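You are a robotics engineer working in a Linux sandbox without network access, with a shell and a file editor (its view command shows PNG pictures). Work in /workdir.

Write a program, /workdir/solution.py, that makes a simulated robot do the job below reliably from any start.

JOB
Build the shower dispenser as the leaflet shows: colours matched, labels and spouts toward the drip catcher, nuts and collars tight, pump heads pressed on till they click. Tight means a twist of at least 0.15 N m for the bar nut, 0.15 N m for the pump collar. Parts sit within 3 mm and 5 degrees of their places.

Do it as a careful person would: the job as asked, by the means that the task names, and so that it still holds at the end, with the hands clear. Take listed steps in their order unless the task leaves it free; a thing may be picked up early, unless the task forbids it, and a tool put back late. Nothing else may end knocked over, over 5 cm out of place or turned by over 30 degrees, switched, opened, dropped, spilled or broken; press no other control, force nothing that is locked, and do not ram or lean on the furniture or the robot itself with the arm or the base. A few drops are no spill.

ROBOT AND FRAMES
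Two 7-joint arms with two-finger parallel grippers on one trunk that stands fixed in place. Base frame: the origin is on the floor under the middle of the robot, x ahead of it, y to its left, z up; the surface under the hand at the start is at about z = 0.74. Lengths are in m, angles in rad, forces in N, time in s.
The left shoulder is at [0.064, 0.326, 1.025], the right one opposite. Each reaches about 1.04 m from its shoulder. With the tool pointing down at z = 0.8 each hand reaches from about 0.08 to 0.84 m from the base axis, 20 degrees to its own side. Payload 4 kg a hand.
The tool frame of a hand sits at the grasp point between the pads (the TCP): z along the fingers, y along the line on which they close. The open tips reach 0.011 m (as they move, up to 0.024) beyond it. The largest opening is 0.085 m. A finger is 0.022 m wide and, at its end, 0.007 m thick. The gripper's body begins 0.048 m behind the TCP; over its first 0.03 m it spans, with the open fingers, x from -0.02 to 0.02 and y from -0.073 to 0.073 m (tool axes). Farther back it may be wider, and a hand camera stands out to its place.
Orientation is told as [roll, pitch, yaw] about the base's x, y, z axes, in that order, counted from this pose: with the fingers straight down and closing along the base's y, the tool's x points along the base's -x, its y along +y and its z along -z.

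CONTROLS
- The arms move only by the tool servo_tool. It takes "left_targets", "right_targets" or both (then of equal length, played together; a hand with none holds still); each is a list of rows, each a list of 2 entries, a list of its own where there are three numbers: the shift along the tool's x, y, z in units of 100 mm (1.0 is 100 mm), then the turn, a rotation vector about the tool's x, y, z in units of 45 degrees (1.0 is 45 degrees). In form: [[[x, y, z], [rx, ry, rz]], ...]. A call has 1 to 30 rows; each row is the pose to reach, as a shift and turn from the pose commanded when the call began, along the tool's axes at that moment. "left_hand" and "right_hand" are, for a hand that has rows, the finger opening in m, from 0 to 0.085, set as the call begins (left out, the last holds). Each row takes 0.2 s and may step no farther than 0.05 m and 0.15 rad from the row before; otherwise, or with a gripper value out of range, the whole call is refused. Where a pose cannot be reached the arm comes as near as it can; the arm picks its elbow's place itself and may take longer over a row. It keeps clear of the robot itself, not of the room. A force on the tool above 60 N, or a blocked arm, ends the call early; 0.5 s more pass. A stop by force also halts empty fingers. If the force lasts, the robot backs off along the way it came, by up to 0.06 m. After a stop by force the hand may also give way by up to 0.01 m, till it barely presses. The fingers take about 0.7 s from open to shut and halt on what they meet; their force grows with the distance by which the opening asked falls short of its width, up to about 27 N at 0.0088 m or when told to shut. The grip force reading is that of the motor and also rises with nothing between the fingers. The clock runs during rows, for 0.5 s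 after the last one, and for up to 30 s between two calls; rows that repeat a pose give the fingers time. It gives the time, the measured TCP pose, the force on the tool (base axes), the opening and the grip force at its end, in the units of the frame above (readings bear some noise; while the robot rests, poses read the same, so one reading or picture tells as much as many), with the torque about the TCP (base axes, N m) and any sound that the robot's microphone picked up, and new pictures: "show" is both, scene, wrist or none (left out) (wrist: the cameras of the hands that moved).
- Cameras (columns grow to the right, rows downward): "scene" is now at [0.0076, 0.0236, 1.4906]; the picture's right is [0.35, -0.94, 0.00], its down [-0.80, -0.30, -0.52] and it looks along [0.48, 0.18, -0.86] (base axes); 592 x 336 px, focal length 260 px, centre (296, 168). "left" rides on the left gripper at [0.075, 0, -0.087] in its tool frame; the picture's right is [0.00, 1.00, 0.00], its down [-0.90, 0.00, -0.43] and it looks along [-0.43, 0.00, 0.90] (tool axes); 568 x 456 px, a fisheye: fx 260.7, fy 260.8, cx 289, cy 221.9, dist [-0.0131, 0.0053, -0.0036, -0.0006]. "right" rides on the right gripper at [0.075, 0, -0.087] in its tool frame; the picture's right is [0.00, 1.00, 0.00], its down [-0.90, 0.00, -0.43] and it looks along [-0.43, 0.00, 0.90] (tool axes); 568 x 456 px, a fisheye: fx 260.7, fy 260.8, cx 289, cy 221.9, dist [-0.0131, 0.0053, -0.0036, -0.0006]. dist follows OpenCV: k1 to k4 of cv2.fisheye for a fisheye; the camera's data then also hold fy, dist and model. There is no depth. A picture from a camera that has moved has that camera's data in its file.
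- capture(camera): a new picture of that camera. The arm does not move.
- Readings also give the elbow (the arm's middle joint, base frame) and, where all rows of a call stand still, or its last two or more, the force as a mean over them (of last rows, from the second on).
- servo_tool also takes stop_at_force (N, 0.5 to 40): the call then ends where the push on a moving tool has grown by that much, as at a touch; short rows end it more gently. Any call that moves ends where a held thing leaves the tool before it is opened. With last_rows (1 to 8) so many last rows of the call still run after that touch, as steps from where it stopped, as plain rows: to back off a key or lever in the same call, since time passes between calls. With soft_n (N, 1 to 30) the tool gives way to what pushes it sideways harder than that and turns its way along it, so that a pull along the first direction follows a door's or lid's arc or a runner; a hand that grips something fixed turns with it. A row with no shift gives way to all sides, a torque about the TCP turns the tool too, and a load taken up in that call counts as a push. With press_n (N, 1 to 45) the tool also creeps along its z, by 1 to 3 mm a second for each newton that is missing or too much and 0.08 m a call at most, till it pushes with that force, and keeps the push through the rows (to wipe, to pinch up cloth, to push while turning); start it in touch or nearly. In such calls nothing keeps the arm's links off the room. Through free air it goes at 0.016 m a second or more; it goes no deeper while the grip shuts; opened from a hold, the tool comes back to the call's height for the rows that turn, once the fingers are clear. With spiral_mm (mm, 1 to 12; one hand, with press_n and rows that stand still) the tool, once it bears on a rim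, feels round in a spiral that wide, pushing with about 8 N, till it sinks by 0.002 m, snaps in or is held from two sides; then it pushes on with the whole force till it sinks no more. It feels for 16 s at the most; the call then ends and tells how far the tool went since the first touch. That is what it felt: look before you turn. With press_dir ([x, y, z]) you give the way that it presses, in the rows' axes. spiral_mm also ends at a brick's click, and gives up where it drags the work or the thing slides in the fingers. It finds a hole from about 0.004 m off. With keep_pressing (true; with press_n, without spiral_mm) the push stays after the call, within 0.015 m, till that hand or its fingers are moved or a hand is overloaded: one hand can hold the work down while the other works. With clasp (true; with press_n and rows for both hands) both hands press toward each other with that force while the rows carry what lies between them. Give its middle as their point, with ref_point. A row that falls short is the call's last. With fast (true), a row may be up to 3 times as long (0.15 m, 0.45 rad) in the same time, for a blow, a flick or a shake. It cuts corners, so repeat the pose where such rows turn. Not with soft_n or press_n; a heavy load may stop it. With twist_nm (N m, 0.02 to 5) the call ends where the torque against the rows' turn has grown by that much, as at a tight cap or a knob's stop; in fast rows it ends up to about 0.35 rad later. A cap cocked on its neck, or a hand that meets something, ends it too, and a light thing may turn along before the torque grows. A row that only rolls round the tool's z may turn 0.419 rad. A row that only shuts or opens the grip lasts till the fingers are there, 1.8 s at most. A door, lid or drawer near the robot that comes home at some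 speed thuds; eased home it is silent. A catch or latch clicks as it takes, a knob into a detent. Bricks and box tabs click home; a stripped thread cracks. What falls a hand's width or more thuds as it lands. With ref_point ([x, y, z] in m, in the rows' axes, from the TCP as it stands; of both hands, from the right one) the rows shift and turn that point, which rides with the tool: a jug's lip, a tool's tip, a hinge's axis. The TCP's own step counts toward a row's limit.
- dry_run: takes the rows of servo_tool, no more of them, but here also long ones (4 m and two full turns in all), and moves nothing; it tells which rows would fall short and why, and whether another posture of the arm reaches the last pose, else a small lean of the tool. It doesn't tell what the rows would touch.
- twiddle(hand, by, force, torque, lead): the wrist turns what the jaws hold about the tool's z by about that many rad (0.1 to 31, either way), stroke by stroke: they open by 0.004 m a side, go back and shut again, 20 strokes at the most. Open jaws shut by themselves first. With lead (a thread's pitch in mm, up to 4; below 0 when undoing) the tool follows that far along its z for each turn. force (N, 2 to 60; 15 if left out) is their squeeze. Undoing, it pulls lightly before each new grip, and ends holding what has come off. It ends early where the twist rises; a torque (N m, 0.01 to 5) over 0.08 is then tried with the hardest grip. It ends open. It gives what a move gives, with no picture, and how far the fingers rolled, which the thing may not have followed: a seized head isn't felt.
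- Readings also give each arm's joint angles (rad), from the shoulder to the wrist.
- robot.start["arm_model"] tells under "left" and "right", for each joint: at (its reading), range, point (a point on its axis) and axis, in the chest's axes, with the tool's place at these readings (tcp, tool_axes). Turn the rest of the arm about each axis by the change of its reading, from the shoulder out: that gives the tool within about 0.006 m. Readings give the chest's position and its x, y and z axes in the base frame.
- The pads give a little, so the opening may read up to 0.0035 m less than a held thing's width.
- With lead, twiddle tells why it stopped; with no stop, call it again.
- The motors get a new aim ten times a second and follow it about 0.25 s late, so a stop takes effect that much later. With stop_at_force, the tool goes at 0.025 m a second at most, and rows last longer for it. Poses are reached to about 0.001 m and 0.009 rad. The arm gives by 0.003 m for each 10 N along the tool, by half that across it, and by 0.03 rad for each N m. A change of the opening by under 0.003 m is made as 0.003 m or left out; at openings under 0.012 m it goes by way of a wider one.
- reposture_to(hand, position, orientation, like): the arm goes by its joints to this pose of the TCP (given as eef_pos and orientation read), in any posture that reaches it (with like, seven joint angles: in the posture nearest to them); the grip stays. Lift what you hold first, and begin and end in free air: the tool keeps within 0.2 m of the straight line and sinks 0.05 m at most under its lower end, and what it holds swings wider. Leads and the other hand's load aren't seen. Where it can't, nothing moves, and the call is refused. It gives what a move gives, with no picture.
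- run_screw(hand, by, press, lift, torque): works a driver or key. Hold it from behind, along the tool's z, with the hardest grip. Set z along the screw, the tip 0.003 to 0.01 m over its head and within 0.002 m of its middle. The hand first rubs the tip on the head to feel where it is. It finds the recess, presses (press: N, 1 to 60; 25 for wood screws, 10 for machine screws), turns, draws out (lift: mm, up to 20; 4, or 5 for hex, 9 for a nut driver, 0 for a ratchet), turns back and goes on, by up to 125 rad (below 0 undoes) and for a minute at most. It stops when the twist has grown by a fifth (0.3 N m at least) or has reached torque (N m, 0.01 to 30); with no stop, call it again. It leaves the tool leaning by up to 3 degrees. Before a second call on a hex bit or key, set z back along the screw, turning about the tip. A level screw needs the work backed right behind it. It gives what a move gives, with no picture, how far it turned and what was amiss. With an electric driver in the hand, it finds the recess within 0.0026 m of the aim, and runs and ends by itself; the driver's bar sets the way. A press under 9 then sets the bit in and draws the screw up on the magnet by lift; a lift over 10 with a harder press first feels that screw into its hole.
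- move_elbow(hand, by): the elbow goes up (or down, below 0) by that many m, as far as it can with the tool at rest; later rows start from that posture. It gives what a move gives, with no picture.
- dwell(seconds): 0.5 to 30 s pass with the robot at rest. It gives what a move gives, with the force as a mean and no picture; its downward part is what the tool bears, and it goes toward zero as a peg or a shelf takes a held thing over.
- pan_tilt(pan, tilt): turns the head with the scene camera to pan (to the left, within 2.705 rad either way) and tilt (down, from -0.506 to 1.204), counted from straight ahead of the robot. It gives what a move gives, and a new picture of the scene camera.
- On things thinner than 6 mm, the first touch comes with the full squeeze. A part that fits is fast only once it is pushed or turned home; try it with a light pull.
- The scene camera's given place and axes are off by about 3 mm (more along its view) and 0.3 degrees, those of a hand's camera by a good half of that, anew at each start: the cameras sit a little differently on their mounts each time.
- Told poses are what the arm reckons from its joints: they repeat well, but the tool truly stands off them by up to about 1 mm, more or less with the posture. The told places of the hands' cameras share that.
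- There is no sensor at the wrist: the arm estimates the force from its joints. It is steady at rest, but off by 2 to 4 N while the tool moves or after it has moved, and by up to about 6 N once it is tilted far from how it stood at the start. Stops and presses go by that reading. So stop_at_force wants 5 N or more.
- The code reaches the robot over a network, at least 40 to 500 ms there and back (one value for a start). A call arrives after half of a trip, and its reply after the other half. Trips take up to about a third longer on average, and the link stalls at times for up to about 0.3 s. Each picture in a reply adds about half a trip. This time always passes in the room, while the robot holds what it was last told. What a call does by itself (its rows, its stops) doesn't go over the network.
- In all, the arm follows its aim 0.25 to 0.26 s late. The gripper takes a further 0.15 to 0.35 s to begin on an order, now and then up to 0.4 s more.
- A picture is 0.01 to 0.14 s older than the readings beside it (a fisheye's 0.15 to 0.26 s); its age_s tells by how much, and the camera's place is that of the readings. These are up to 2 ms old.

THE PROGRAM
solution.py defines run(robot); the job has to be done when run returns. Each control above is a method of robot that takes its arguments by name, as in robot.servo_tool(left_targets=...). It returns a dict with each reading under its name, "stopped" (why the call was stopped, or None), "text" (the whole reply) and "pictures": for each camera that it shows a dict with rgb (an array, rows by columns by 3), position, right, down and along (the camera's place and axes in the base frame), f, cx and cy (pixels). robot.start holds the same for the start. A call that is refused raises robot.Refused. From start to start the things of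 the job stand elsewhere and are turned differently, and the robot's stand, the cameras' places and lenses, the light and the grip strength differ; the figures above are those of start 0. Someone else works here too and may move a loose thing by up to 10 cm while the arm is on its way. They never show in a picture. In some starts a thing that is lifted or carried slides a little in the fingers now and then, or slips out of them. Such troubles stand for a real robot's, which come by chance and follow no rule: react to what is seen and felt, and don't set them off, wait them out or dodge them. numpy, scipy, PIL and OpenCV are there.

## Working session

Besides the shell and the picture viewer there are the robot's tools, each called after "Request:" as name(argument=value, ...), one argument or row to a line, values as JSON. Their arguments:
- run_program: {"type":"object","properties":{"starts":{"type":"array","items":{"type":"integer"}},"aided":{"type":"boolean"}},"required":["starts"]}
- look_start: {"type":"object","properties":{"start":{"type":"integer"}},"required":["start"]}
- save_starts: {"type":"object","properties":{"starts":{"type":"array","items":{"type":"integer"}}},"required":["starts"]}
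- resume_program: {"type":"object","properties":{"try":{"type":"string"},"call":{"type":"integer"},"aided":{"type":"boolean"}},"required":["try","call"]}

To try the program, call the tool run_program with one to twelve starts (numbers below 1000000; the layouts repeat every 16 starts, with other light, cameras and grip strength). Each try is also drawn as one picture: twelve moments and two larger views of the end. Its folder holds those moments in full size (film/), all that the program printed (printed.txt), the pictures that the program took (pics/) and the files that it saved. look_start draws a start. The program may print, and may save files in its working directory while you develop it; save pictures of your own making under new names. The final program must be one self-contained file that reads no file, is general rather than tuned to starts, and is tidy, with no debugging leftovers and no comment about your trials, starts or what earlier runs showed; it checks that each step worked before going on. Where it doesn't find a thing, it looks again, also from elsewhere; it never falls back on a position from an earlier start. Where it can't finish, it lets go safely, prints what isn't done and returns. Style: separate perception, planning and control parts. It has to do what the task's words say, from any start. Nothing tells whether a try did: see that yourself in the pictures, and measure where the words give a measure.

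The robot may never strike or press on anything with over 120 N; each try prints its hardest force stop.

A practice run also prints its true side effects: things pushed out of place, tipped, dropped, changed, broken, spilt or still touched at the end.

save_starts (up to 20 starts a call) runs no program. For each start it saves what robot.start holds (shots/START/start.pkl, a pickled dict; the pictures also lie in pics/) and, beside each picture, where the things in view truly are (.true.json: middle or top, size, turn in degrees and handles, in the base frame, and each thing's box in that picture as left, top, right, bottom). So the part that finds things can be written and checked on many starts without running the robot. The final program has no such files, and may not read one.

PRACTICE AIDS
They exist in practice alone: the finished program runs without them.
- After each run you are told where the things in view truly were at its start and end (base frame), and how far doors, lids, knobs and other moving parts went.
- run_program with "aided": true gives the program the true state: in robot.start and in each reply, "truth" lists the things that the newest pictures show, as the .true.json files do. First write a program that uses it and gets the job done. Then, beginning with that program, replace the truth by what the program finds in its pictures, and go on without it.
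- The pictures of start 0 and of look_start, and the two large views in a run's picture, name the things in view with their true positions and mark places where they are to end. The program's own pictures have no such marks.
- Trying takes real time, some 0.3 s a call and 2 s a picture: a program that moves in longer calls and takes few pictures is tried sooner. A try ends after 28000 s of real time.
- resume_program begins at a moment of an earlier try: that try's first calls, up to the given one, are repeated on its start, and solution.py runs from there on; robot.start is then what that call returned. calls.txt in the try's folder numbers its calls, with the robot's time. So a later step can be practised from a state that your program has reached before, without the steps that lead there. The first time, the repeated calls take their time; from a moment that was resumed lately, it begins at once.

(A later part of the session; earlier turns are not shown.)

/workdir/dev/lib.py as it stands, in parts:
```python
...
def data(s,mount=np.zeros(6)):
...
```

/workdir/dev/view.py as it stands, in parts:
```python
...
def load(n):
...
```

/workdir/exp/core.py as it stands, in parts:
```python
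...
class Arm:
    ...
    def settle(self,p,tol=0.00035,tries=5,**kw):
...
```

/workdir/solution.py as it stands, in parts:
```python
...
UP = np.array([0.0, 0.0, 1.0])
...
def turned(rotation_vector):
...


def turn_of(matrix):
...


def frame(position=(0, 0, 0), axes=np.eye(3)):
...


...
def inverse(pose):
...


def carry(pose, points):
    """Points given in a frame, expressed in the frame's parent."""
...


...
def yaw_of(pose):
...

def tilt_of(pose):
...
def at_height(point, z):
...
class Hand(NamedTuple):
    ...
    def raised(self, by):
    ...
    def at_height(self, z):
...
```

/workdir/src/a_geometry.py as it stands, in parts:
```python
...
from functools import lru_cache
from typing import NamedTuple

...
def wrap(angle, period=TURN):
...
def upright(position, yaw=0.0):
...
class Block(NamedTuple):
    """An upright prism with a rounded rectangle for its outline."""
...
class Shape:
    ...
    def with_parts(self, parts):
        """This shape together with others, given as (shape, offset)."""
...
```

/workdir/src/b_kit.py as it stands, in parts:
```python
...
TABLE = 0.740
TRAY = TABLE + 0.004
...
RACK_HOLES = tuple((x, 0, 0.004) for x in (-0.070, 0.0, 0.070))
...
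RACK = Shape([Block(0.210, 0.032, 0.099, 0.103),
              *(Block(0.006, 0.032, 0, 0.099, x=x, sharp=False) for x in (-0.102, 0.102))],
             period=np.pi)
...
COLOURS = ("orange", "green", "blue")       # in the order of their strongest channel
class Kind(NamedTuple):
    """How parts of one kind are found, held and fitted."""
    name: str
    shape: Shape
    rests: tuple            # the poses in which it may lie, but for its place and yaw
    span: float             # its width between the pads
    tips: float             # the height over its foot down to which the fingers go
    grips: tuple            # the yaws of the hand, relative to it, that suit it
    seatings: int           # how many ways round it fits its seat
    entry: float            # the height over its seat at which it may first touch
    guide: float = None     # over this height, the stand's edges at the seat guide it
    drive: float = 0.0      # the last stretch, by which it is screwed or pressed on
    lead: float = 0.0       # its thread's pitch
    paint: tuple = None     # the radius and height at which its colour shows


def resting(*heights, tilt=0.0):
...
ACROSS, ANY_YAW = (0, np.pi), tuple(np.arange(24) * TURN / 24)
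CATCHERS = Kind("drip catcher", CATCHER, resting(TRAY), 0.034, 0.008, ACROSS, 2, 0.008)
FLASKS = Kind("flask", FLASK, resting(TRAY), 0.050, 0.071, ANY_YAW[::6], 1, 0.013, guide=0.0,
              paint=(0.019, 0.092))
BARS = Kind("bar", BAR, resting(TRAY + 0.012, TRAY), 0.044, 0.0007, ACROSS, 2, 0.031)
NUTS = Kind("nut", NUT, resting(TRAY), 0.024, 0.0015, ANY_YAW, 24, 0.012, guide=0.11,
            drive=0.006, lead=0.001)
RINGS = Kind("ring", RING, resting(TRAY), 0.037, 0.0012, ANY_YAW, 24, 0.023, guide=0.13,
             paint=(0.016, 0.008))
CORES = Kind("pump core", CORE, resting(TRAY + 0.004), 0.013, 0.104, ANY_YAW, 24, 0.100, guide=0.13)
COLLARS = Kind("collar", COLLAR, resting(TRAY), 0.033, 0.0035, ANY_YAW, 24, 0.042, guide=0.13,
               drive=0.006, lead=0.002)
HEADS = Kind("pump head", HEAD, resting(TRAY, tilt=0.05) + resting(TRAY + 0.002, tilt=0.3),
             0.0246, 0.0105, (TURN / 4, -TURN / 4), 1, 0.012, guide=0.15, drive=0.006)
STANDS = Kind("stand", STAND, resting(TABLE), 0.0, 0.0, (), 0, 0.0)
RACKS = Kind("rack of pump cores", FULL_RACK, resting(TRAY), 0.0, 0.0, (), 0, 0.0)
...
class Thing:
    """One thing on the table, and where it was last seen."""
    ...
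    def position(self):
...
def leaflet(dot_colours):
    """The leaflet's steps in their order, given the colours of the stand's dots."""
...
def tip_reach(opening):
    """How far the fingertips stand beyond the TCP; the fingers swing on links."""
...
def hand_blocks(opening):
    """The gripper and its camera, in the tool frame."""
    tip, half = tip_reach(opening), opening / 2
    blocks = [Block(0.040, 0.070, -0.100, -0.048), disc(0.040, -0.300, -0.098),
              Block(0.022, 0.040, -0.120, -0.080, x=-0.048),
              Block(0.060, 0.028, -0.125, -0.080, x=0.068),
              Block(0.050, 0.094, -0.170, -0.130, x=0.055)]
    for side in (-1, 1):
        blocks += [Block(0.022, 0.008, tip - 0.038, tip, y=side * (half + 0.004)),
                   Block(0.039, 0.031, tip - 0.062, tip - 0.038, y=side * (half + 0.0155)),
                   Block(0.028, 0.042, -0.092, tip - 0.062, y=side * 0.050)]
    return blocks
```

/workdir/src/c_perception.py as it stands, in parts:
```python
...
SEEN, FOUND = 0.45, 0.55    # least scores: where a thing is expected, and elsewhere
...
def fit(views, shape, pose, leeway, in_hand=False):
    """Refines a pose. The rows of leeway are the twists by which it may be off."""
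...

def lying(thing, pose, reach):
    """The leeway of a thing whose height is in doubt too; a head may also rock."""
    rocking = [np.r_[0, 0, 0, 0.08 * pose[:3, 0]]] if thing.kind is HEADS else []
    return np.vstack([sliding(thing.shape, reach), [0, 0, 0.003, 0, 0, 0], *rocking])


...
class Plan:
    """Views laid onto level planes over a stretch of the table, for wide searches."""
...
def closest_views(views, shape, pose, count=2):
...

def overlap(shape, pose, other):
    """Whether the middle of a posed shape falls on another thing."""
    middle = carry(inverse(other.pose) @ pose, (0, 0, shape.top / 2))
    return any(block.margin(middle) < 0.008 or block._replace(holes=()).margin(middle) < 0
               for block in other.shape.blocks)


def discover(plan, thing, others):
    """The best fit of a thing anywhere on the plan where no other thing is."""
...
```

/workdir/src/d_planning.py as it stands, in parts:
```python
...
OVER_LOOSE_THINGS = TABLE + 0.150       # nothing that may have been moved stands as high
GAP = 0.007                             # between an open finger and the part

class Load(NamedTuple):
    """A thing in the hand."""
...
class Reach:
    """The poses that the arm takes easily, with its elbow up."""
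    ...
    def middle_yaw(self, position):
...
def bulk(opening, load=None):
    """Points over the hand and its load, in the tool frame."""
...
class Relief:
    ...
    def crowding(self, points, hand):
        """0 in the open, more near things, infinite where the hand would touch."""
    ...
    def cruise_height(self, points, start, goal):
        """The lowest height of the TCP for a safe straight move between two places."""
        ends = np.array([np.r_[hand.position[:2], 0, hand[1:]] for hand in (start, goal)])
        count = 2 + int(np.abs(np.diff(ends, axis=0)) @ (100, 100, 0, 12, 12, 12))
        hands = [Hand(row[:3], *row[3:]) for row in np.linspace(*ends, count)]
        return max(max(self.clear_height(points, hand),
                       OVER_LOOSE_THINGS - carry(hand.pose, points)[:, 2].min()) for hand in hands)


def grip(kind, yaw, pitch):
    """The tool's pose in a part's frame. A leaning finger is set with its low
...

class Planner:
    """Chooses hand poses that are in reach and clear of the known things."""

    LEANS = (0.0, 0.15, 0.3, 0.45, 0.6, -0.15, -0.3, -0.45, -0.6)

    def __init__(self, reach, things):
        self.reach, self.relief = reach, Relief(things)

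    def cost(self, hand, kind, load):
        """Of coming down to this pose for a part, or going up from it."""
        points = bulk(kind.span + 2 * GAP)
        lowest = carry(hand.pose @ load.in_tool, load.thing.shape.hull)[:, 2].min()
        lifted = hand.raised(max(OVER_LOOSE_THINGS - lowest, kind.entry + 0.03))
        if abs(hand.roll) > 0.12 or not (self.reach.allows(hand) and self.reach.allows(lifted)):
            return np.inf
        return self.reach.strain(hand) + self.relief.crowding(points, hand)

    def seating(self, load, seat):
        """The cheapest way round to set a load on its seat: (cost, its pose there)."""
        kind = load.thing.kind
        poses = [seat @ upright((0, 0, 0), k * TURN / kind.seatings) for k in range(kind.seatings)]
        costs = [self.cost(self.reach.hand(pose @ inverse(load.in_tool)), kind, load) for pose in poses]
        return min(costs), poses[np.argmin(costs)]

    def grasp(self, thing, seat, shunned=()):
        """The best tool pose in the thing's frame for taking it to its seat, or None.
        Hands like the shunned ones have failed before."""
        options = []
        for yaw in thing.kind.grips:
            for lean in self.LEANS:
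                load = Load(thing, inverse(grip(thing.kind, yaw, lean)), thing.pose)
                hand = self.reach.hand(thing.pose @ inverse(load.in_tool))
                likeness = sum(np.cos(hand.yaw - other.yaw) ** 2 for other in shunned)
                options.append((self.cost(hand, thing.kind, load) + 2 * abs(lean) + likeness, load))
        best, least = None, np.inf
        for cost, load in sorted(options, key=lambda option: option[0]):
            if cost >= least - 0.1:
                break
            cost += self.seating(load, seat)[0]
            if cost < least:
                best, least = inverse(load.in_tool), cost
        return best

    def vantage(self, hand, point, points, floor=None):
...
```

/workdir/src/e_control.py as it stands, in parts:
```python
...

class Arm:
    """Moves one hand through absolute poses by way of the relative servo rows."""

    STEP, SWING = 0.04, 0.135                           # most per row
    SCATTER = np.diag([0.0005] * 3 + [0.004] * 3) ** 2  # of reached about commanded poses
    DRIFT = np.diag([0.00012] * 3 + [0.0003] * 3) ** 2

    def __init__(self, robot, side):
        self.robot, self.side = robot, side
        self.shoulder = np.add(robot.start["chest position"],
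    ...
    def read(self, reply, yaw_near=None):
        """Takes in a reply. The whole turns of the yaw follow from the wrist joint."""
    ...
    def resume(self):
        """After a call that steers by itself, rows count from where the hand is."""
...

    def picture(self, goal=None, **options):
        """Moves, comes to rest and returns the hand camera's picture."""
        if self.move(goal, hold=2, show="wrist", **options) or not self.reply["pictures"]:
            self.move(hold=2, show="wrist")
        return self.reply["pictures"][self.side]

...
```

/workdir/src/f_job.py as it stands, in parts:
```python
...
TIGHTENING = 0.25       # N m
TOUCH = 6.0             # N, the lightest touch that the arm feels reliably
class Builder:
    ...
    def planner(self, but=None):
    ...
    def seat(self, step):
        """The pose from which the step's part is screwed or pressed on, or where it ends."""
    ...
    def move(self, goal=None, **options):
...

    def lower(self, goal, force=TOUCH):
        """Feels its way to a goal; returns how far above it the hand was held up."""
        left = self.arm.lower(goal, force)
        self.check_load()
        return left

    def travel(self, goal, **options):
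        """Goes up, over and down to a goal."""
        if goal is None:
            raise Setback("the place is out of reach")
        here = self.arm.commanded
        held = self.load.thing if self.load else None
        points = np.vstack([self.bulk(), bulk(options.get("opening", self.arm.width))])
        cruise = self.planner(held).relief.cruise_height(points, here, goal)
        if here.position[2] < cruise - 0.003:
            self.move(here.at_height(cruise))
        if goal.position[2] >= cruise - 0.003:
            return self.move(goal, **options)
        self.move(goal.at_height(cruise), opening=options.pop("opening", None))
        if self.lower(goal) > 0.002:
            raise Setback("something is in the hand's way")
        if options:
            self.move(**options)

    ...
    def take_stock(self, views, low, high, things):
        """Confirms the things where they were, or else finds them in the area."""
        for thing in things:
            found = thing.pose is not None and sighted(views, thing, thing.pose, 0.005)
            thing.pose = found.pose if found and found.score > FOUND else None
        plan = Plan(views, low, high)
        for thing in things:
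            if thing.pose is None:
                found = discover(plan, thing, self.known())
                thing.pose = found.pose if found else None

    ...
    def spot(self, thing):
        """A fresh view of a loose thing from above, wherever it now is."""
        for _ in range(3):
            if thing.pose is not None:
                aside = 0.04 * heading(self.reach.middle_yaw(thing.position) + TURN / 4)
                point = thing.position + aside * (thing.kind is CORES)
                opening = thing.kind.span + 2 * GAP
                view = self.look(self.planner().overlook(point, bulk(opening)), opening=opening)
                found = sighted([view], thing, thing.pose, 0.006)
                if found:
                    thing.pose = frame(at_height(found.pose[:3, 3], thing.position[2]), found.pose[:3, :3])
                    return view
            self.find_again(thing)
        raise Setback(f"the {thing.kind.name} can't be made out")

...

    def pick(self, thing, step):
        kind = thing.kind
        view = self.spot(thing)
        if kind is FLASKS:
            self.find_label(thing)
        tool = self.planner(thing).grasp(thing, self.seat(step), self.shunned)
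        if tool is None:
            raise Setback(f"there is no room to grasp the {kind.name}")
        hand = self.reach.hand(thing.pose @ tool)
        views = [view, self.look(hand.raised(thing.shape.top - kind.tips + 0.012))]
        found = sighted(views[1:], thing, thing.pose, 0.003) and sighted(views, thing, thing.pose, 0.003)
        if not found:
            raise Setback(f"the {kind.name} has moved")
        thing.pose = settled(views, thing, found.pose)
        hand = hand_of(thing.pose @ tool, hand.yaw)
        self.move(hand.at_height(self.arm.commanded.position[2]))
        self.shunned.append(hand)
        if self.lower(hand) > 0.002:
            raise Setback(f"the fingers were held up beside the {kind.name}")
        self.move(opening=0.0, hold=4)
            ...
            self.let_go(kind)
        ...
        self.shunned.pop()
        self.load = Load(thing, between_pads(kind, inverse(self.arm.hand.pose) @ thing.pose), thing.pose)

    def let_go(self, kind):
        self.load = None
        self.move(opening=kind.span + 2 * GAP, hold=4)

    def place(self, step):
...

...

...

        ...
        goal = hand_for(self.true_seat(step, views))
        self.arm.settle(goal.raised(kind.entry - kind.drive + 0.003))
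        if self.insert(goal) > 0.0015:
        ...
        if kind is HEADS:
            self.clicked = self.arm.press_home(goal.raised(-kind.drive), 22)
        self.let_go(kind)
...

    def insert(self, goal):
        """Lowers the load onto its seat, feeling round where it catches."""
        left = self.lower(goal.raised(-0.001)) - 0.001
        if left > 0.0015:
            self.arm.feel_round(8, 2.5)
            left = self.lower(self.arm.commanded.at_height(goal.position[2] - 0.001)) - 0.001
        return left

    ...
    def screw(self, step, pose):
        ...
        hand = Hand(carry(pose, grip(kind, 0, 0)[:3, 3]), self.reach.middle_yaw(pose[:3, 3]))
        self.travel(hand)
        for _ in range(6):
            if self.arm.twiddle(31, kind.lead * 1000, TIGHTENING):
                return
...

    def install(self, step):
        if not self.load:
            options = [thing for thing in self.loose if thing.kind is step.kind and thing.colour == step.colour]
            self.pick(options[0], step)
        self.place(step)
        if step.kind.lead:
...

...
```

```bash
cd /workdir && python3 - <<'E'
p='src/e_control.py'; s=open(p).read()
s=s.replace('''class Arm:
''','''class Setback(Exception):
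    """Something didn't go as planned, and the step has to be tried afresh."""


class Arm:
''')
a=s.index("    def picture(self")
s=s[:a]+'''    def lower(self, goal, force, step=0.004):
        """Feels its way down to a goal. Returns how far above it the hand ends.
        A stop that comes with headway is tried again, as the force reading drifts."""
        for _ in range(8):
            before = self.hand.position[2]
            stopped = self.move(goal, step=step, stop_at_force=force)
            if not stopped or before - self.hand.position[2] < 0.001 or self.width < 0.004:
                break
        return self.hand.position[2] - goal.position[2]

    def feel_round(self, force, width_mm):
        """Presses down and spirals till the load sinks."""
        down = self.commanded.pose[:3, :3].T @ -UP
        self.move(hold=1, press_n=force, spiral_mm=width_mm, press_dir=list(down))

    def press_till_click(self, goal, depths):
        """Pushes by aiming ever deeper under a goal; the arm's give sets the force."""
        for depth in depths:
            self.move(goal.raised(-depth), step=0.001, hold=1)
            if self.reply.get("heard"):
                return True
        return False

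    def twiddle(self, by, lead, torque):
        """Screws what is between the jaws. Returns the angle rolled, and whether
        the twist rose to the torque."""
        reply = self.robot.twiddle(hand=self.side, by=by, force=15, torque=torque, lead=lead * 1000)
        self.read(reply)
        self.resume()
        return reply.get("fingers rolled", 0.0), "rose to the torque" in (reply["stopped"] or "")

    def unwind(self):
        """Brings the arm into the posture that Reach reckons with."""
        if self.joints[1] < 0:
            self.read(self.robot.reposture_to(
                hand=self.side, position=[0.45, 0.3, 1.1], orientation=[0, 0, 0],
                like=[-0.2, 0.3, -0.4, 1.4, 0.15, 1.45, 2.8]), 0.0)
        self.read(self.reply)
        self.resume()
'''
open(p,'w').write(s)

p='src/c_perception.py'; s=open(p).read()
s=s.replace('''def overlap(shape''','''def settled(views, thing, pose):
    """The fit on the tray or the table, if the pose is about that high."""
    rests = [(rest[2, 3] + floor - TRAY, tilt_of(rest)) for rest in thing.kind.rests for floor in (TRAY, TABLE)]
    level, _ = min(rests, key=lambda rest: abs(rest[0] - pose[2, 3]) + 0.02 * abs(rest[1] - tilt_of(pose)))
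    if abs(level - pose[2, 3]) > 0.0025:
        return pose
    pose = frame(at_height(pose[:3, 3], level), pose[:3, :3])
    return fit(views, thing.shape, pose, lying(thing, pose, 0.001, rise=0)).pose


def overlap(shape''')
s=s.replace("def lying(thing, pose, reach):","def lying(thing, pose, reach, rise=0.003):").replace("[0, 0, 0.003, 0, 0, 0], *rocking","[0, 0, rise, 0, 0, 0], *rocking")
open(p,'w').write(s)

p='src/d_planning.py'; s=open(p).read()
s=s.replace('''class Planner:''','''def between_pads(planned, reached):
    """A part's pose in the tool frame once the pads have centred and squared it."""
    off = reached @ inverse(planned)
    return frame(off[:3, 3] * (1, 0, 1), turned(turn_of(off[:3, :3]) * (0, 1, 0))) @ planned


class Planner:''')
s=s.replace("int(np.abs(np.diff(ends, axis=0)) @","int(np.abs(ends[1] - ends[0]) @")
open(p,'w').write(s)

p='src/f_job.py'; s=open(p).read()
s=s.replace("between_pads(kind, inverse(self.arm.hand.pose) @ thing.pose)","between_pads(inverse(tool), inverse(self.arm.hand.pose) @ thing.pose)")
s=s.replace("self.arm.settle(goal","self.move(goal")
s=s.replace("self.arm.press_home(goal.raised(-kind.drive), 22)","self.arm.press_till_click(goal.raised(-kind.drive), (0.0003, 0.0015))")
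s=s.replace("self.arm.twiddle(31, kind.lead * 1000, TIGHTENING):","self.arm.twiddle(31, kind.lead, TIGHTENING)[1]:")
s=s.replace('''    def lower(self, goal, force=TOUCH):
        """Feels its way to a goal; returns how far above it the hand was held up."""
        left = self.arm.lower(goal, force)''','''    def lower(self, goal, **options):
        """Feels its way to a goal; returns how far above it the hand was held up."""
        left = self.arm.lower(goal, TOUCH, **options)''')
s=s.replace("self.lower(goal.raised(-0.001))","self.lower(goal.raised(-0.001), step=0.0025)").replace("goal.position[2] - 0.001)) -","goal.position[2] - 0.001), step=0.0025) -")
open(p,'w').write(s)
E
cat > dev/hooks.py <<'E'


# ---------------- development harness (not part of the final program) ----------------
import os, pickle, time, traceback, glob as _glob
np.set_printoptions(suppress=True, linewidth=220, precision=4)
class Tape:
    def __init__(self, robot, old=None, upto=None):
        self.robot, self.log, self.n = robot, [], 0
        self.Refused = robot.Refused if robot else RuntimeError
        self.old, self.upto, self.truth = [], upto, {}
        if old:
            with open(old + '/tape.pkl', 'rb') as f:
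                try:
                    while True: self.old.append(pickle.load(f))
                except EOFError: pass
        self.out = open('tape.pkl', 'wb') if robot else None
        self.start = self.back(0) if old else robot.start
        self.keep('start', {}, self.start)
    def back(self, n):
        r = dict(self.old[n][2]); r['pictures'] = {k: dict(p, rgb=cv2.imread(p['file'])[..., ::-1].copy()) for k, p in (r.get('pictures') or {}).items() if os.path.exists(p['file'])}
        return r
    def keep(self, name, kw, r):
        self.reply = r
        slim = dict(r, pictures={k: {'file': os.path.abspath(f'pics/{self.n:03d}_{k}.png'), **{a: b for a, b in p.items() if a != 'rgb'}} for k, p in (r.get('pictures') or {}).items()})
        if self.out: pickle.dump((name, kw, slim), self.out); self.out.flush()
        if r.get('truth') is not None: self.truth = r['truth']
    def __getattr__(self, name):
        def call(**kw):
            self.n += 1
            if self.old and self.n <= (self.upto or 10**9):
                if self.n >= len(self.old): raise SystemExit('tape ends')
                if self.old[self.n][0] != name or sorted(self.old[self.n][1]) != sorted(kw) or (name == 'servo_tool' and 'left_targets' in kw and np.abs(np.subtract(kw['left_targets'][-1], self.old[self.n][1]['left_targets'][-1])).max() > .1):
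                    print('  !! tape differs at', self.n, name, sorted(kw), self.old[self.n][0], sorted(self.old[self.n][1]))
                    if not self.robot: raise SystemExit
                r = self.back(self.n)
            else:
                r = getattr(self.robot, name)(**kw)
            self.keep(name, kw, r)
            if r.get('heard') or (r['stopped'] and 'changed by as much' not in r['stopped']): say('   ~', name, r.get('heard'), r['stopped'])
            if 'spiral_mm' in kw: say('   ~spiral', {k: v for k, v in r.items() if not k.startswith(('left_', 'right_', 'chest', 'head', 'pictures', 'text', 'truth'))})
            return r
        return call
def say(*a): print(f"[{TAPE.n} {TAPE.reply['t']:.0f}s]", *a, flush=True)
def mm(v): return np.round(np.asarray(v) * 1000, 1)
def dpose(a, b):
    d = inverse(a) @ b; return f"{mm(d[:3,3])} {np.round(np.degrees(turn_of(d[:3,:3])),1)}"
def spy(owner, name, after):
    inner = getattr(owner, name) if not isinstance(owner, dict) else owner[name]
    def outer(*a, **k):
        r = inner(*a, **k); after(r, *a, **k); return r
    owner.__setitem__(name, outer) if isinstance(owner, dict) else setattr(owner, name, outer)
def before(owner, name, first):
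    inner = getattr(owner, name)
    def outer(*a, **k):
        first(*a, **k); return inner(*a, **k)
    setattr(owner, name, outer)
LAST = {}
spy(globals(), 'fit', lambda r, views, shape, pose, leeway, in_hand=False: (LAST.update(fit=r, start=pose, views=views, shape=shape), in_hand and say(f'   in hand {r.score:.2f} seen {r.seen:.2f}', mm(views[0].hand_pose[:3,:3].T @ (carry(r.pose, UP*shape.top) - carry(pose, UP*shape.top))), np.round(np.degrees(views[0].hand_pose[:3,:3].T @ turn_of(r.pose[:3,:3] @ pose[:3,:3].T)), 1))))
spy(globals(), 'settled', lambda r, views, thing, pose: say(f"   at {r[:3,3]} yaw {np.degrees(yaw_of(r)):.0f} tilt {np.degrees(tilt_of(r)):.0f} free z {pose[2,3]:.4f} score {LAST['fit'].score:.2f}"))
spy(globals(), 'discover', lambda r, plan, t, o: say('   found', t.kind.name, t.colour or '', r and f'{r.pose[:3,3]} {np.degrees(yaw_of(r.pose)):.0f} {np.degrees(tilt_of(r.pose)):.0f} {r.score:.2f}'))
spy(globals(), 'sighted', lambda r, views, t, pose, reach: r is None and reach != 0.003 and say('   not sighted', t.kind.name, f"{LAST['fit'].score:.2f} {LAST['fit'].seen:.2f}"))
spy(Builder, 'calibrate', lambda r, b: say('mount', mm(b.mount), 'stand', b.stand.position, np.degrees(yaw_of(b.stand.pose)).round(1)))
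before(Builder, 'install', lambda b, step: say('STEP', step, f'cpu {time.process_time():.0f}'))
spy(Builder, 'pick', lambda r, b, t, step: say(f'   picked w {b.arm.width:.4f} yaw-mid {b.arm.hand.yaw - b.reach.middle_yaw(b.arm.hand.position):.2f} pitch {b.arm.hand.pitch:.2f} dev', mm(b.arm.hand.position - b.arm.commanded.position)))
spy(Builder, 'true_seat', lambda r, b, step, views: say(f"   seat {r[:3,3]} guide {dpose(b.seat(step), r)[:20]} score {LAST['fit'].score:.2f} seen {LAST['fit'].seen:.2f} stand yaw {np.degrees(yaw_of(b.stand.pose)):.1f}"))
spy(Builder, 'insert', lambda r, b, goal: say(f'   inserted left {r*1000:.1f} dev', mm(b.arm.hand.position - goal.position), 'F', b.arm.force, f'pitch {b.arm.hand.pitch:.2f}'))
spy(Builder, 'measure', lambda r, b, step, *a: say(f"   measured {dpose(LAST['start'], LAST['fit'].pose)} score {LAST['fit'].score:.2f}"))
spy(Arm, 'twiddle', lambda r, a, *x: say('   twiddle', r, a.hand.position))
_run = run
def run(robot, old=None, upto=None):
    global TAPE
    cv2.setNumThreads(1)
    if robot and RESUME: old, upto = RESUME
    TAPE = Tape(robot, old, upto)
    try: _run(TAPE)
    except Exception: print(traceback.format_exc())
    say('END', f'cpu {time.process_time():.0f}')
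E
cat > dev/build <<'E'
#!/bin/bash
# dev/build            -> with harness;  dev/build final -> clean;  dev/build RUN CALL -> harness, resuming
cd /workdir
if [ "$1" = final ]; then cat src/[a-f]_*.py > solution.py; exit; fi
R=None; [ -n "$1" ] && R="('/workdir/runs/$1', $2)"
{ cat src/[a-f]_*.py dev/hooks.py; echo "RESUME = $R"; [ -f dev/extra.py ] && cat dev/extra.py; } > solution.py
python3 -c "import solution" 
E
chmod +x dev/build; dev/build; cat > dev/replay.py <<'E'
from lib import *
exec(open('/workdir/dev/hooks.py').read()); RESUME=None
if __name__=='__main__': run(None,'/workdir/runs/'+sys.argv[1])
E
```

```text
(no output)
```

Request:
run_program(
  starts=[4],
  aided=true,
)

```text
start 4: the program ran to its end; ended at 123 s after 39 calls; force stops 0; side effects: none; picture: runs/019_start4/film.png
truly, at the start (base frame, m): dispenser stand middle [0.461, 0.215, 0.804], turned -91.0 degrees; drip catcher middle [0.415, 0.52, 0.753], turned -90.0 degrees; locking bar middle [0.34, 0.52, 0.76], turned -90.0 degrees; shampoo flask middle [0.505, 0.435, 0.808], turned -90.0 degrees; marker ring middle [0.328, -0.062, 0.748], turned -87.0 degrees; pump core middle [0.544, -0.011, 0.812], turned -87.0 degrees; conditioner flask middle [0.505, 0.605, 0.808], turned -90.0 degrees; marker ring middle [0.332, -0.127, 0.748], turned -87.0 degrees; pump core middle [0.548, -0.081, 0.812], turned -87.0 degrees; shower gel flask middle [0.505, 0.52, 0.808], turned -90.0 degrees; marker ring middle [0.325, 0.003, 0.748], turned -87.0 degrees; pump core middle [0.551, -0.151, 0.812], turned -87.0 degrees; bar nut middle [0.335, -0.19, 0.75], turned -87.0 degrees; bar nut middle [0.4, -0.187, 0.75], turned -87.0 degrees; pump collar middle [0.39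, 0.006, 0.753], turned -87.0 degrees; pump head middle [0.459, -0.023, 0.755], turned -87.0 degrees
truly, at the end (base frame, m): dispenser stand middle [0.461, 0.215, 0.804], turned -91.0 degrees; drip catcher middle [0.415, 0.52, 0.753], turned -90.0 degrees; locking bar middle [0.34, 0.52, 0.76], turned -90.0 degrees; shampoo flask middle [0.505, 0.435, 0.808], turned -90.0 degrees; marker ring middle [0.328, -0.062, 0.748], turned -87.0 degrees; pump core middle [0.544, -0.011, 0.812], turned -87.0 degrees; conditioner flask middle [0.505, 0.605, 0.808], turned -90.0 degrees; marker ring middle [0.332, -0.127, 0.748], turned -87.0 degrees; pump core middle [0.548, -0.081, 0.812], turned -87.0 degrees; shower gel flask middle [0.505, 0.52, 0.808], turned -90.0 degrees; marker ring middle [0.325, 0.003, 0.748], turned -87.0 degrees; pump core middle [0.551, -0.151, 0.812], turned -87.0 degrees; bar nut middle [0.335, -0.19, 0.75], turned -87.0 degrees; bar nut middle [0.4, -0.187, 0.75], turned -87.0 degrees; pump collar middle [0.39, 0.006, 0.753], turned -87.0 degrees; pump head middle [0.459, -0.023, 0.755], turned -87.0 degrees
[12 31s]    found stand  [0.4872 0.2116 0.7412] -91 0 0.92
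[12 31s]    found rack of pump cores  [ 0.5471 -0.0836  0.7445] 93 0 0.79
[12 31s]    found bar  [0.3396 0.5182 0.7563] 90 0 0.93
[12 31s]    found drip catcher  [0.4153 0.5175 0.7468] 90 0 0.84
[12 31s]    found flask orange [0.5044 0.4326 0.7458] -0 0 0.84
[12 31s]    found flask green [0.504  0.6027 0.7448] 90 0 0.77
[12 31s]    found flask blue [0.5047 0.5178 0.7457] 91 0 0.71
[12 31s]    found ring orange [ 0.3279 -0.0642  0.7454] 0 0 0.97
[12 31s]    found ring green [ 0.331  -0.1291  0.7452] 0 0 0.88
[12 31s]    found ring blue [0.3247 0.001  0.7468] 0 0 0.91
[12 31s]    found collar  [0.3897 0.0043 0.7462] 0 0 0.92
[12 31s]    found collar  [ 0.3956 -0.1258  0.7446] 0 0 0.91
[12 31s]    found collar  [ 0.3931 -0.0612  0.7444] 0 0 0.91
[12 31s]    found pump head  [ 0.4808 -0.0239  0.7457] -86 6 0.79
[12 31s]    found pump head  [ 0.4822 -0.0899  0.7431] -88 3 0.74
[12 31s]    found pump head  [ 0.4846 -0.1547  0.7411] -87 3 0.65
[12 31s]    found nut  [ 0.3993 -0.1884  0.7446] 0 0 0.91
[12 31s]    found nut  [ 0.3341 -0.1917  0.7433] 0 0 0.86
[29 102s] mount [ 0.   1.5  0.1  1.4  1.6 -4.4] stand [0.4877 0.2134 0.7412] -90.6
[29 102s] STEP middle drip catcher cpu 34
Trying again: there is no room to grasp the drip catcher.
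[34 114s] STEP middle drip catcher cpu 35
Trying again: there is no room to grasp the drip catcher.
[35 116s] STEP middle drip catcher cpu 35
Trying again: there is no room to grasp the drip catcher.
[36 117s] STEP middle drip catcher cpu 36
Trying again: there is no room to grasp the drip catcher.
[37 119s] STEP middle drip catcher cpu 36
Stopped: there is no room to grasp the drip catcher. Not done: middle drip catcher, orange flask, green flask, blue flask, middle bar, left nut, right nut, orange ring, green ring, blue ring, left pump core, middle pump core, right pump core, left collar, middle collar, right collar, left pump head, middle pump head, right pump head.
[39 123s] END cpu 37
```

```bash
cd /workdir && python3 - <<'E'
p='src/b_kit.py'; s=open(p).read()
s=s.replace('''                   Block(0.039, 0.031, tip - 0.062, tip - 0.038, y=side * (half + 0.0155)),
                   Block(0.028, 0.042, -0.092, tip - 0.062, y=side * 0.050)]
''','''                   Block(0.039, 0.031, tip - 0.062, tip - 0.038, y=side * (half + 0.0155))]
        for outer, back in zip(np.linspace(half + 0.031, knuckle, 4)[1:], (0.053, 0.067, 0.082)):
            blocks.append(Block(0.027, 0.030, -0.092, tip - back, y=side * (outer - 0.015)))
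''').replace("    tip, half = tip_reach(opening), opening / 2\n","    tip, half, knuckle = tip_reach(opening), opening / 2, 0.069 - (0.085 - opening) ** 2\n")
s=s.replace('''    paint: tuple = None     # the radius and height at which its colour shows
''','''    paint: tuple = None     # the radius and height at which its colour shows
    stations: tuple = (0,)  # where along its length it may be held
''').replace("0.034, 0.008, ACROSS, 2, 0.008)","0.034, 0.009, ACROSS, 2, 0.008,\n                stations=(0, -0.021, 0.021, -0.042, 0.042))").replace("0.0007, ACROSS, 2, 0.031)","0.0007, ACROSS, 2, 0.031,\n            stations=(0, -0.036, 0.036))")
open(p,'w').write(s)
p='src/d_planning.py'; s=open(p).read()
s=s.replace("GAP = 0.007                             # between an open finger and the part","TAKING, LEAVING = 0.012, 0.008          # how much wider than a part the fingers open")
s=s.replace("def cost(self, hand, kind, load):","def cost(self, hand, load, slack):").replace("        points = bulk(kind.span + 2 * GAP)\n","        kind = load.thing.kind\n").replace("self.relief.crowding(points, hand)\n\n    def seating","self.relief.crowding(bulk(kind.span + slack), hand)\n\n    def seating")
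s=s.replace("inverse(load.in_tool)), kind, load) for","inverse(load.in_tool)), load, LEAVING) for")
s=s.replace('''        for yaw in thing.kind.grips:
            for lean in self.LEANS:
                load = Load(thing, inverse(grip(thing.kind, yaw, lean)), thing.pose)
                hand = self.reach.hand(thing.pose @ inverse(load.in_tool))
                likeness = sum(np.cos(hand.yaw - other.yaw) ** 2 for other in shunned)
                options.append((self.cost(hand, thing.kind, load) + 2 * abs(lean) + likeness, load))
''','''        for yaw, lean, station in product(thing.kind.grips, self.LEANS, thing.kind.stations):
            tool = frame((station, 0, 0)) @ grip(thing.kind, yaw, lean)
            hand, load = self.reach.hand(thing.pose @ tool), Load(thing, inverse(tool), thing.pose)
            likeness = sum(np.cos(hand.yaw - other.yaw) ** 2 for other in shunned)
            options.append((self.cost(hand, load, TAKING) + 2 * abs(lean) + 10 * abs(station) + likeness, load))
''')
open(p,'w').write(s)
p='src/a_geometry.py'; s=open(p).read(); s=s.replace("from typing","from itertools import product\nfrom typing"); open(p,'w').write(s)
p='src/f_job.py'; s=open(p).read()
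s=s.replace("opening = thing.kind.span + 2 * GAP","opening = thing.kind.span + TAKING").replace("opening=kind.span + 2 * GAP","opening=kind.span + LEAVING")
s=s.replace("thing.pose = found.pose if found and found.score > FOUND else None","thing.pose = settled(views, thing, found.pose) if found and found.score > FOUND else None")
s=s.replace("                thing.pose = found.pose if found else None","                thing.pose = settled(views, thing, found.pose) if found else None")
s=s.replace("        self.travel(hand)\n        for _ in range(6)","        self.travel(hand, opening=kind.span + TAKING)\n        for _ in range(6)")
open(p,'w').write(s)
p='src/c_perception.py'; s=open(p).read()
s=s.replace('''def settled(views, thing, pose):
    """The fit on the tray or the table, if the pose is about that high."""
    rests = [(rest[2, 3] + floor - TRAY, tilt_of(rest)) for rest in thing.kind.rests for floor in (TRAY, TABLE)]
    level, _ = min(rests, key=lambda rest: abs(rest[0] - pose[2, 3]) + 0.02 * abs(rest[1] - tilt_of(pose)))
    if abs(level - pose[2, 3]) > 0.0025:
        return pose
    pose = frame(at_height(pose[:3, 3], level), pose[:3, :3])
    return fit(views, thing.shape, pose, lying(thing, pose, 0.001, rise=0)).pose
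''','''def settled(views, thing, pose):
    """The fit at the height at which the thing is laid out, or at which it would
    rest on the bare table, if the pose is about that high."""
    rest = min(thing.kind.rests,
               key=lambda rest: abs(rest[2, 3] - pose[2, 3]) + 0.02 * abs(tilt_of(rest) - tilt_of(pose)))
    for level in (rest[2, 3], max(rest[2, 3] + TABLE - TRAY, TABLE)):
        if -0.0028 < pose[2, 3] - level < 0.004:
            pose = frame(at_height(pose[:3, 3], level), pose[:3, :3])
            views = closest_views(views, thing.shape, pose)
            return fit(views, thing.shape, pose, lying(thing, pose, 0.001, rise=0)).pose
    return pose
''')
open(p,'w').write(s)
p='dev/hooks.py'; s=open(p).read()
s=s.replace("lambda r, views, thing, pose: say(f\"   at","lambda r, views, thing, pose: len(views) == 2 and say(f\"   at").replace("lambda r, plan, t, o: say(","lambda r, plan, t, o: (r is None or TAPE.n > 20) and say(")
open(p,'w').write(s)
E
cat > /tmp/t7.py <<'E'
from lib import *
# plan every step on every data layout
CAL=pickle.load(open('dev/cal.pkl','rb'))
for s in map(int,sys.argv[1:]):
    V,T=data(s,CAL[s-16][0]); P=Plan(V['survey'],(0.15,-0.45),(0.80,0.9))
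    things=[Thing(STANDS),Thing(RACKS),Thing(BARS),Thing(CATCHERS),*(Thing(k,c) for k in (FLASKS,RINGS) for c in COLOURS),*(Thing(k) for k in [COLLARS]*3+[HEADS]*3+[NUTS]*2)]
    for t in things:
        t.pose=settled(V['survey'],t,discover(P,t,[o for o in things if o.pose is not None]).pose)
        if t.kind is FLASKS: t.pose=upright(t.position,wrap(yaw_of(t.pose),np.pi/2)-np.pi/2)
    st,rack=things[:2]; rack.shape=RACK; things+=[Thing(CORES,pose=rack.pose@frame(h)) for h in RACK_HOLES]
    R=Reach(np.array([.06,.33,1.025])); out=[]; t0=time.time()
    for step in leaflet(COLOURS):
        t=[t for t in things if t.kind is step.kind and t.colour==step.colour][0]; things.remove(t)
        pl=Planner(R,things); seat=st.pose@frame(step.seat+UP*step.kind.drive); g=pl.grasp(t,seat)
        if g is None: out.append(f'{step} NONE')
        else:
            h=R.hand(t.pose@g); L=Load(t,inverse(g),t.pose); c,p=pl.seating(L,seat)
            out.append(f"{step.kind.name.split()[-1][:3]}{'' if abs(t.position[2]-step.kind.rests[0][2,3])<1e-4 else '!'} {pl.cost(h,L,TAKING):.1f}/{c:.1f}"+(f' p{h.pitch:.2f}' if abs(h.pitch)>.1 else '')+(f' x{g[0,3]:.3f}' if step.kind in (CATCHERS,BARS) and abs(g[0,3])>.001 else ''))
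        st.shape=st.shape.with_parts([(t.shape,step.seat)])
    print(s,f'{time.time()-t0:.0f}s','|'.join(out))
E
export OMP_NUM_THREADS=1 OPENBLAS_NUM_THREADS=1; (dev/py /tmp/t7.py 16 17 18 19 20 21 > /tmp/o1 2>&1 &  dev/py /tmp/t7.py 22 23 24 25 26 27 > /tmp/o2 2>&1; wait); cat /tmp/o1 /tmp/o2
```

```text
16 10s cat 0.3/0.5 x-0.042|fla 0.0/0.1|fla 0.0/0.1|fla 0.0/0.2|bar 0.0/0.2|nut 0.0/0.1|nut 0.0/0.1|rin 0.0/0.2|rin 0.0/0.2|rin 0.0/0.2|cor 0.2/0.2 p0.15|cor 0.0/0.0|cor 0.0/0.0|col 0.0/0.2|col 0.0/0.3|col 0.0/0.2|hea 0.4/0.0 p-0.11|hea! 0.4/0.0|hea! 0.3/0.0
17 9s cat 0.3/0.5 x0.042|fla 0.2/0.0|fla 0.3/0.0|fla 0.2/0.0|bar 0.0/0.2|nut 0.0/0.0|nut 0.0/0.0|rin 0.1/0.2|rin 0.0/0.2|rin 0.0/0.2|cor 0.0/0.0|cor 0.0/0.0|cor 0.0/0.0|col 0.0/0.2|col 0.0/0.2|col 0.0/0.2|hea 0.1/0.0|hea 0.1/0.0|hea 0.1/0.0
18 9s cat 0.3/0.6 x0.042|fla 0.1/0.1|fla 0.0/0.1|fla 0.0/0.2|bar 0.0/0.2|nut 0.2/0.2 p0.15|nut 0.3/0.3 p0.30|rin 0.0/0.2|rin 0.0/0.2|rin 0.0/0.2|cor 0.6/0.6 p0.60|cor 0.5/0.5 p0.45|cor 0.3/0.3 p0.30|col 0.0/0.2|col 0.0/0.2|col 0.0/0.2|hea 0.3/0.2 p0.17|middle pump head NONE|hea 0.1/0.0
19 10s cat 0.1/0.6|fla 0.0/0.1|fla 0.0/0.2|fla 0.1/0.0|bar 0.0/0.2|nut 0.0/0.1|nut 0.0/0.1|rin 0.0/0.2|rin 0.0/0.2|rin 0.0/0.2|cor 0.3/0.3 p0.30|cor 0.2/0.2 p0.15|cor 0.0/0.0|col 0.0/0.2|col 0.0/0.2|col 0.0/0.2|hea 0.5/0.0|middle pump head NONE|hea 0.0/0.4
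20 10s cat 0.3/0.5 x0.042|fla 0.0/0.1|fla 0.0/0.1|fla 0.0/0.2|bar 0.0/0.2|nut 0.0/0.1|nut 0.0/0.1|rin 0.0/0.2|rin 0.0/0.2|rin 0.0/0.2|cor 0.2/0.2 p0.15|cor 0.0/0.0|cor 0.0/0.0|col 0.0/0.2|col 0.0/0.2|col 0.0/0.2|hea 0.1/0.0|hea 0.1/0.0|hea 0.0/0.0
21 10s cat 0.3/0.6 x0.042|fla 0.1/0.0|fla 0.0/0.0|fla 0.0/0.0|bar 0.0/0.2|nut 0.0/0.1|nut 0.2/0.2 p0.15|rin 0.0/0.2|rin 0.0/0.2|rin 0.0/0.2|cor 0.5/0.5 p0.45|cor 0.3/0.3 p0.30|cor 0.2/0.2 p0.15|col 0.0/0.2|col 0.1/0.2|col 0.0/0.2|hea 0.3/0.3 p0.33|hea 0.1/0.0|hea 0.0/0.0
22 11s cat 0.3/0.6 x0.042|fla 0.1/0.0|fla 0.2/0.0|fla 0.1/0.0|bar 0.0/0.1|nut 0.0/0.0|nut 0.0/0.1|rin 0.0/0.2|rin 0.0/0.2|rin 0.0/0.2|cor 0.3/0.3 p0.30|cor 0.2/0.2 p0.15|cor 0.0/0.0|col 0.0/0.2|col 0.0/0.2|col 0.0/0.2|hea 0.9/0.3 p0.24|hea 0.1/0.3|hea! 0.2/0.2 p-0.10
23 11s cat 0.3/0.6 x0.042|fla 0.0/0.0|fla 0.0/0.1|fla 0.0/0.1|bar 0.0/0.2|nut 0.0/0.1|nut 0.0/0.1|rin 0.0/0.2|rin 0.0/0.2|rin 0.0/0.2|cor 0.0/0.0|cor 0.0/0.0|cor 0.0/0.0|col 0.0/0.2|col 0.0/0.2|col 0.0/0.3|hea 0.1/0.0|hea 0.0/0.0|hea! 0.5/0.0 p0.25
24 10s cat 0.3/0.5 x-0.042|fla 0.0/0.0|fla 0.0/0.0|fla 0.0/0.0|bar 0.0/0.1|nut 0.0/0.1|nut 0.0/0.0|rin 0.0/0.2|rin 0.0/0.2|rin 0.0/0.2|cor 0.3/0.3 p0.30|cor 0.2/0.2 p0.15|cor 0.0/0.0|col 0.0/0.2|col 0.0/0.2|col 0.0/0.2|hea 0.0/0.0|hea 0.0/0.0|hea! 0.0/0.0
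25 10s cat 0.3/0.6 x0.042|fla 0.0/0.0|fla 0.0/0.0|fla 0.0/0.0|bar 0.0/0.2|nut 0.0/0.1|nut 0.0/0.1|rin 0.0/0.2|rin 0.0/0.2|rin 0.0/0.2|cor 0.2/0.2 p0.15|cor 0.0/0.0|cor 0.0/0.0|col 0.0/0.2|col 0.0/0.2|col 0.0/0.2|hea 0.1/0.0|hea! 0.1/0.0|hea 0.1/0.0 p0.11
26 10s cat 0.3/0.6 x0.042|fla 0.1/0.0|fla 0.2/0.0|fla 0.2/0.0|bar 0.0/0.1|nut 0.0/0.1|nut 0.0/0.1|rin 0.0/0.2|rin 0.0/0.2|rin 0.0/0.2|cor 0.3/0.3 p0.30|cor 0.2/0.2 p0.15|cor 0.0/0.0|col 0.0/0.2|col 0.0/0.2|col 0.0/0.2|hea 0.1/0.0|hea 0.4/0.0 p0.13|hea 0.0/0.0
27 9s cat 0.3/0.6 x0.021|fla 0.1/0.0|fla 0.2/0.0|fla 0.1/0.0|bar 0.0/0.1|nut 0.0/0.1|nut 0.0/0.1|rin 0.0/0.2|rin 0.0/0.2|rin 0.0/0.2|cor 0.3/0.3 p0.30|cor 0.3/0.3 p0.30|cor 0.2/0.2 p0.15|col 0.0/0.2|col 0.0/0.2|col 0.0/0.2|hea 0.1/0.1|hea! 0.0/0.1|hea 0.1/0.1 p0.14
```

```bash
cd /workdir && python3 - <<'E'
p='src/d_planning.py'; s=open(p).read()
s=s.replace('''"""The best tool pose in the thing's frame for taking it to its seat, or None.
        Hands like the shunned ones have failed before."""''','''"""The cheapest way to take a thing to its seat: (cost, the tool's pose in the
        thing's frame). Hands like the shunned ones have failed before."""''').replace("        return best\n","        return least, best\n")
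open(p,'w').write(s)
p='src/f_job.py'; s=open(p).read()
s=s.replace("        tool = self.planner(thing).grasp(","        _, tool = self.planner(thing).grasp(")
s=s.replace('''            options = [thing for thing in self.loose if thing.kind is step.kind and thing.colour == step.colour]
            self.pick(options[0], step)
''','''            self.pick(self.choose(step), step)
''')
s=s.replace('''    def pick(self, thing, step):''','''    def choose(self, step):
        """Of the parts that would do for a step, the one that is easiest to take."""
        def cost(thing):
            if thing.pose is None:
                return np.inf
            return self.planner(thing).grasp(thing, self.seat(step), self.shunned)[0]

        options = [thing for thing in self.loose if thing.kind is step.kind and thing.colour == step.colour]
        return min(options, key=cost) if len(options) > 1 else options[0]

    def pick(self, thing, step):''')
open(p,'w').write(s)
E
dev/build
```

```text
(no output)
```

Request:
run_program(
  starts=[4],
  aided=true,
)

```text
start 4: the program ran to its end; ended at 1126 s after 313 calls; force stops 0; side effects: none; picture: runs/020_start4/film.png
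truly, at the start (base frame, m): dispenser stand middle [0.461, 0.215, 0.804], turned -91.0 degrees; drip catcher middle [0.415, 0.52, 0.753], turned -90.0 degrees; locking bar middle [0.34, 0.52, 0.76], turned -90.0 degrees; shampoo flask middle [0.505, 0.435, 0.808], turned -90.0 degrees; marker ring middle [0.328, -0.062, 0.748], turned -87.0 degrees; pump core middle [0.544, -0.011, 0.812], turned -87.0 degrees; conditioner flask middle [0.505, 0.605, 0.808], turned -90.0 degrees; marker ring middle [0.332, -0.127, 0.748], turned -87.0 degrees; pump core middle [0.548, -0.081, 0.812], turned -87.0 degrees; shower gel flask middle [0.505, 0.52, 0.808], turned -90.0 degrees; marker ring middle [0.325, 0.003, 0.748], turned -87.0 degrees; pump core middle [0.551, -0.151, 0.812], turned -87.0 degrees; bar nut middle [0.335, -0.19, 0.75], turned -87.0 degrees; bar nut middle [0.4, -0.187, 0.75], turned -87.0 degrees; pump collar middle [0.39, 0.006, 0.753], turned -87.0 degrees; pump head middle [0.459, -0.023, 0.755], turned -87.0 degrees
truly, at the end (base frame, m): dispenser stand middle [0.462, 0.215, 0.804], turned -91.0 degrees; drip catcher middle [0.425, 0.213, 0.764], turned 89.0 degrees; locking bar middle [0.489, 0.214, 0.853], turned -91.0 degrees; shampoo flask middle [0.49, 0.286, 0.816], turned -90.0 degrees; marker ring middle [0.49, 0.286, 0.861], turned 77.0 degrees; pump core middle [0.544, 0.008, 0.812], turned -74.0 degrees; conditioner flask middle [0.489, 0.214, 0.816], turned -91.0 degrees; marker ring middle [0.489, 0.214, 0.861], turned -73.0 degrees; pump core middle [0.568, 0.331, 0.749], turned -27.0 degrees; shower gel flask middle [0.488, 0.142, 0.816], turned -90.0 degrees; marker ring middle [0.488, 0.142, 0.861], turned -88.0 degrees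; pump core middle [0.561, -0.13, 0.812], turned -83.0 degrees; bar nut middle [0.49, 0.336, 0.863], turned -5.0 degrees; bar nut middle [0.487, 0.092, 0.863], turned -79.0 degrees; pump collar middle [0.388, 0.017, 0.753], turned -83.0 degrees; pump head middle [0.46, -0.007, 0.754], turned -91.0 degrees
score 0.73 seen 0.74 stand yaw -90.3
[238 950s]    inserted left 0.2 dev [-0.2 -0.1  0.2] F [-2.6  0.   4.3] pitch 0.00
[241 955s]    measured [-0.1 -0.6 -0.5] [0. 0. 0.] score 0.68
[241 955s] STEP green ring cpu 61
[246 970s]    at [ 0.3305 -0.1274  0.744 ] yaw 0 tilt 0 free z 0.7443 score 0.90
[249 975s]    picked w 0.0366 yaw-mid 0.25 pitch 0.00 dev [ 0.2  0.  -0.1]
[252 982s]    in hand 0.67 seen 0.66 [ 0.2  0.9 -0. ] [-0.  0. -0.]
[252 982s]    in hand 0.67 seen 0.67 [ 0.3  0.9 -0.2] [-0.   0.2 -0. ]
[252 982s]    seat [0.4884 0.213  0.857 ] guide [-0.1  0.1  0. ] [ 0 score 0.76 seen 0.74 stand yaw -90.8
[254 986s]    inserted left 0.0 dev [-0.3 -0.4  0. ] F [-4.  -1.   4.1] pitch 0.00
[257 992s]    measured [ 0.3  0.  -0.5] [ 0.  0. -0.] score 0.73
[257 992s] STEP blue ring cpu 64
[262 1006s]    at [0.3241 0.0025 0.744 ] yaw 0 tilt 0 free z 0.7447 score 0.93
[265 1010s]    picked w 0.0366 yaw-mid 0.11 pitch -0.00 dev [-0.2  0.   0.3]
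[268 1016s]    in hand 0.73 seen 0.66 [ 0.3  0.9 -0.2] [ 0.  -0.4  0. ]
[268 1016s]    in hand 0.74 seen 0.67 [ 0.7  0.8 -0.8] [0.  0.1 0. ]
[268 1016s]    seat [0.4875 0.1412 0.857 ] guide [-0.1  0.3 -0. ] [ 0 score 0.79 seen 0.74 stand yaw -90.8
[271 1022s]    inserted left 0.1 dev [-0.1 -0.   0.1] F [-3.8  0.2  2.8] pitch 0.01
[274 1027s]    measured [-0.1  0.1 -0.5] [0. 0. 0.] score 0.77
[274 1027s] STEP left pump core cpu 66
[276 1033s]    at [ 0.5466 -0.0817  0.748 ] yaw 93 tilt 0 free z 0.7485 score 0.66
[279 1039s]    picked w 0.0133 yaw-mid -0.04 pitch 0.00 dev [0.4 0.1 0.5]
[281 1042s]    ~ servo_tool thud stopped in row 7 (left hand): the held thing left the tool; the commanded pose is now the measured one
Trying again: the pump core slipped out of the fingers.
[281 1042s] STEP left pump core cpu 69
[282 1046s]    not sighted pump core 0.18 0.84
[285 1051s]    not sighted pump core 0.18 0.91
[285 1051s]    found pump core  None
[295 1079s]    found pump core  None
Trying again: the arm fell short.
[305 1105s] STEP left pump core cpu 77
[306 1111s]    not sighted pump core 0.16 0.85
[309 1117s]    not sighted pump core 0.16 0.89
[309 1117s]    found pump core  None
Trying again: the arm fell short.
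[310 1122s] STEP left pump core cpu 80
Trying again: the arm fell short.
[311 1124s] STEP left pump core cpu 80
Stopped: the arm fell short. Not done: left pump core, middle pump core, right pump core, left collar, middle collar, right collar, left pump head, middle pump head, right pump head.
[313 1126s] END cpu 81
```

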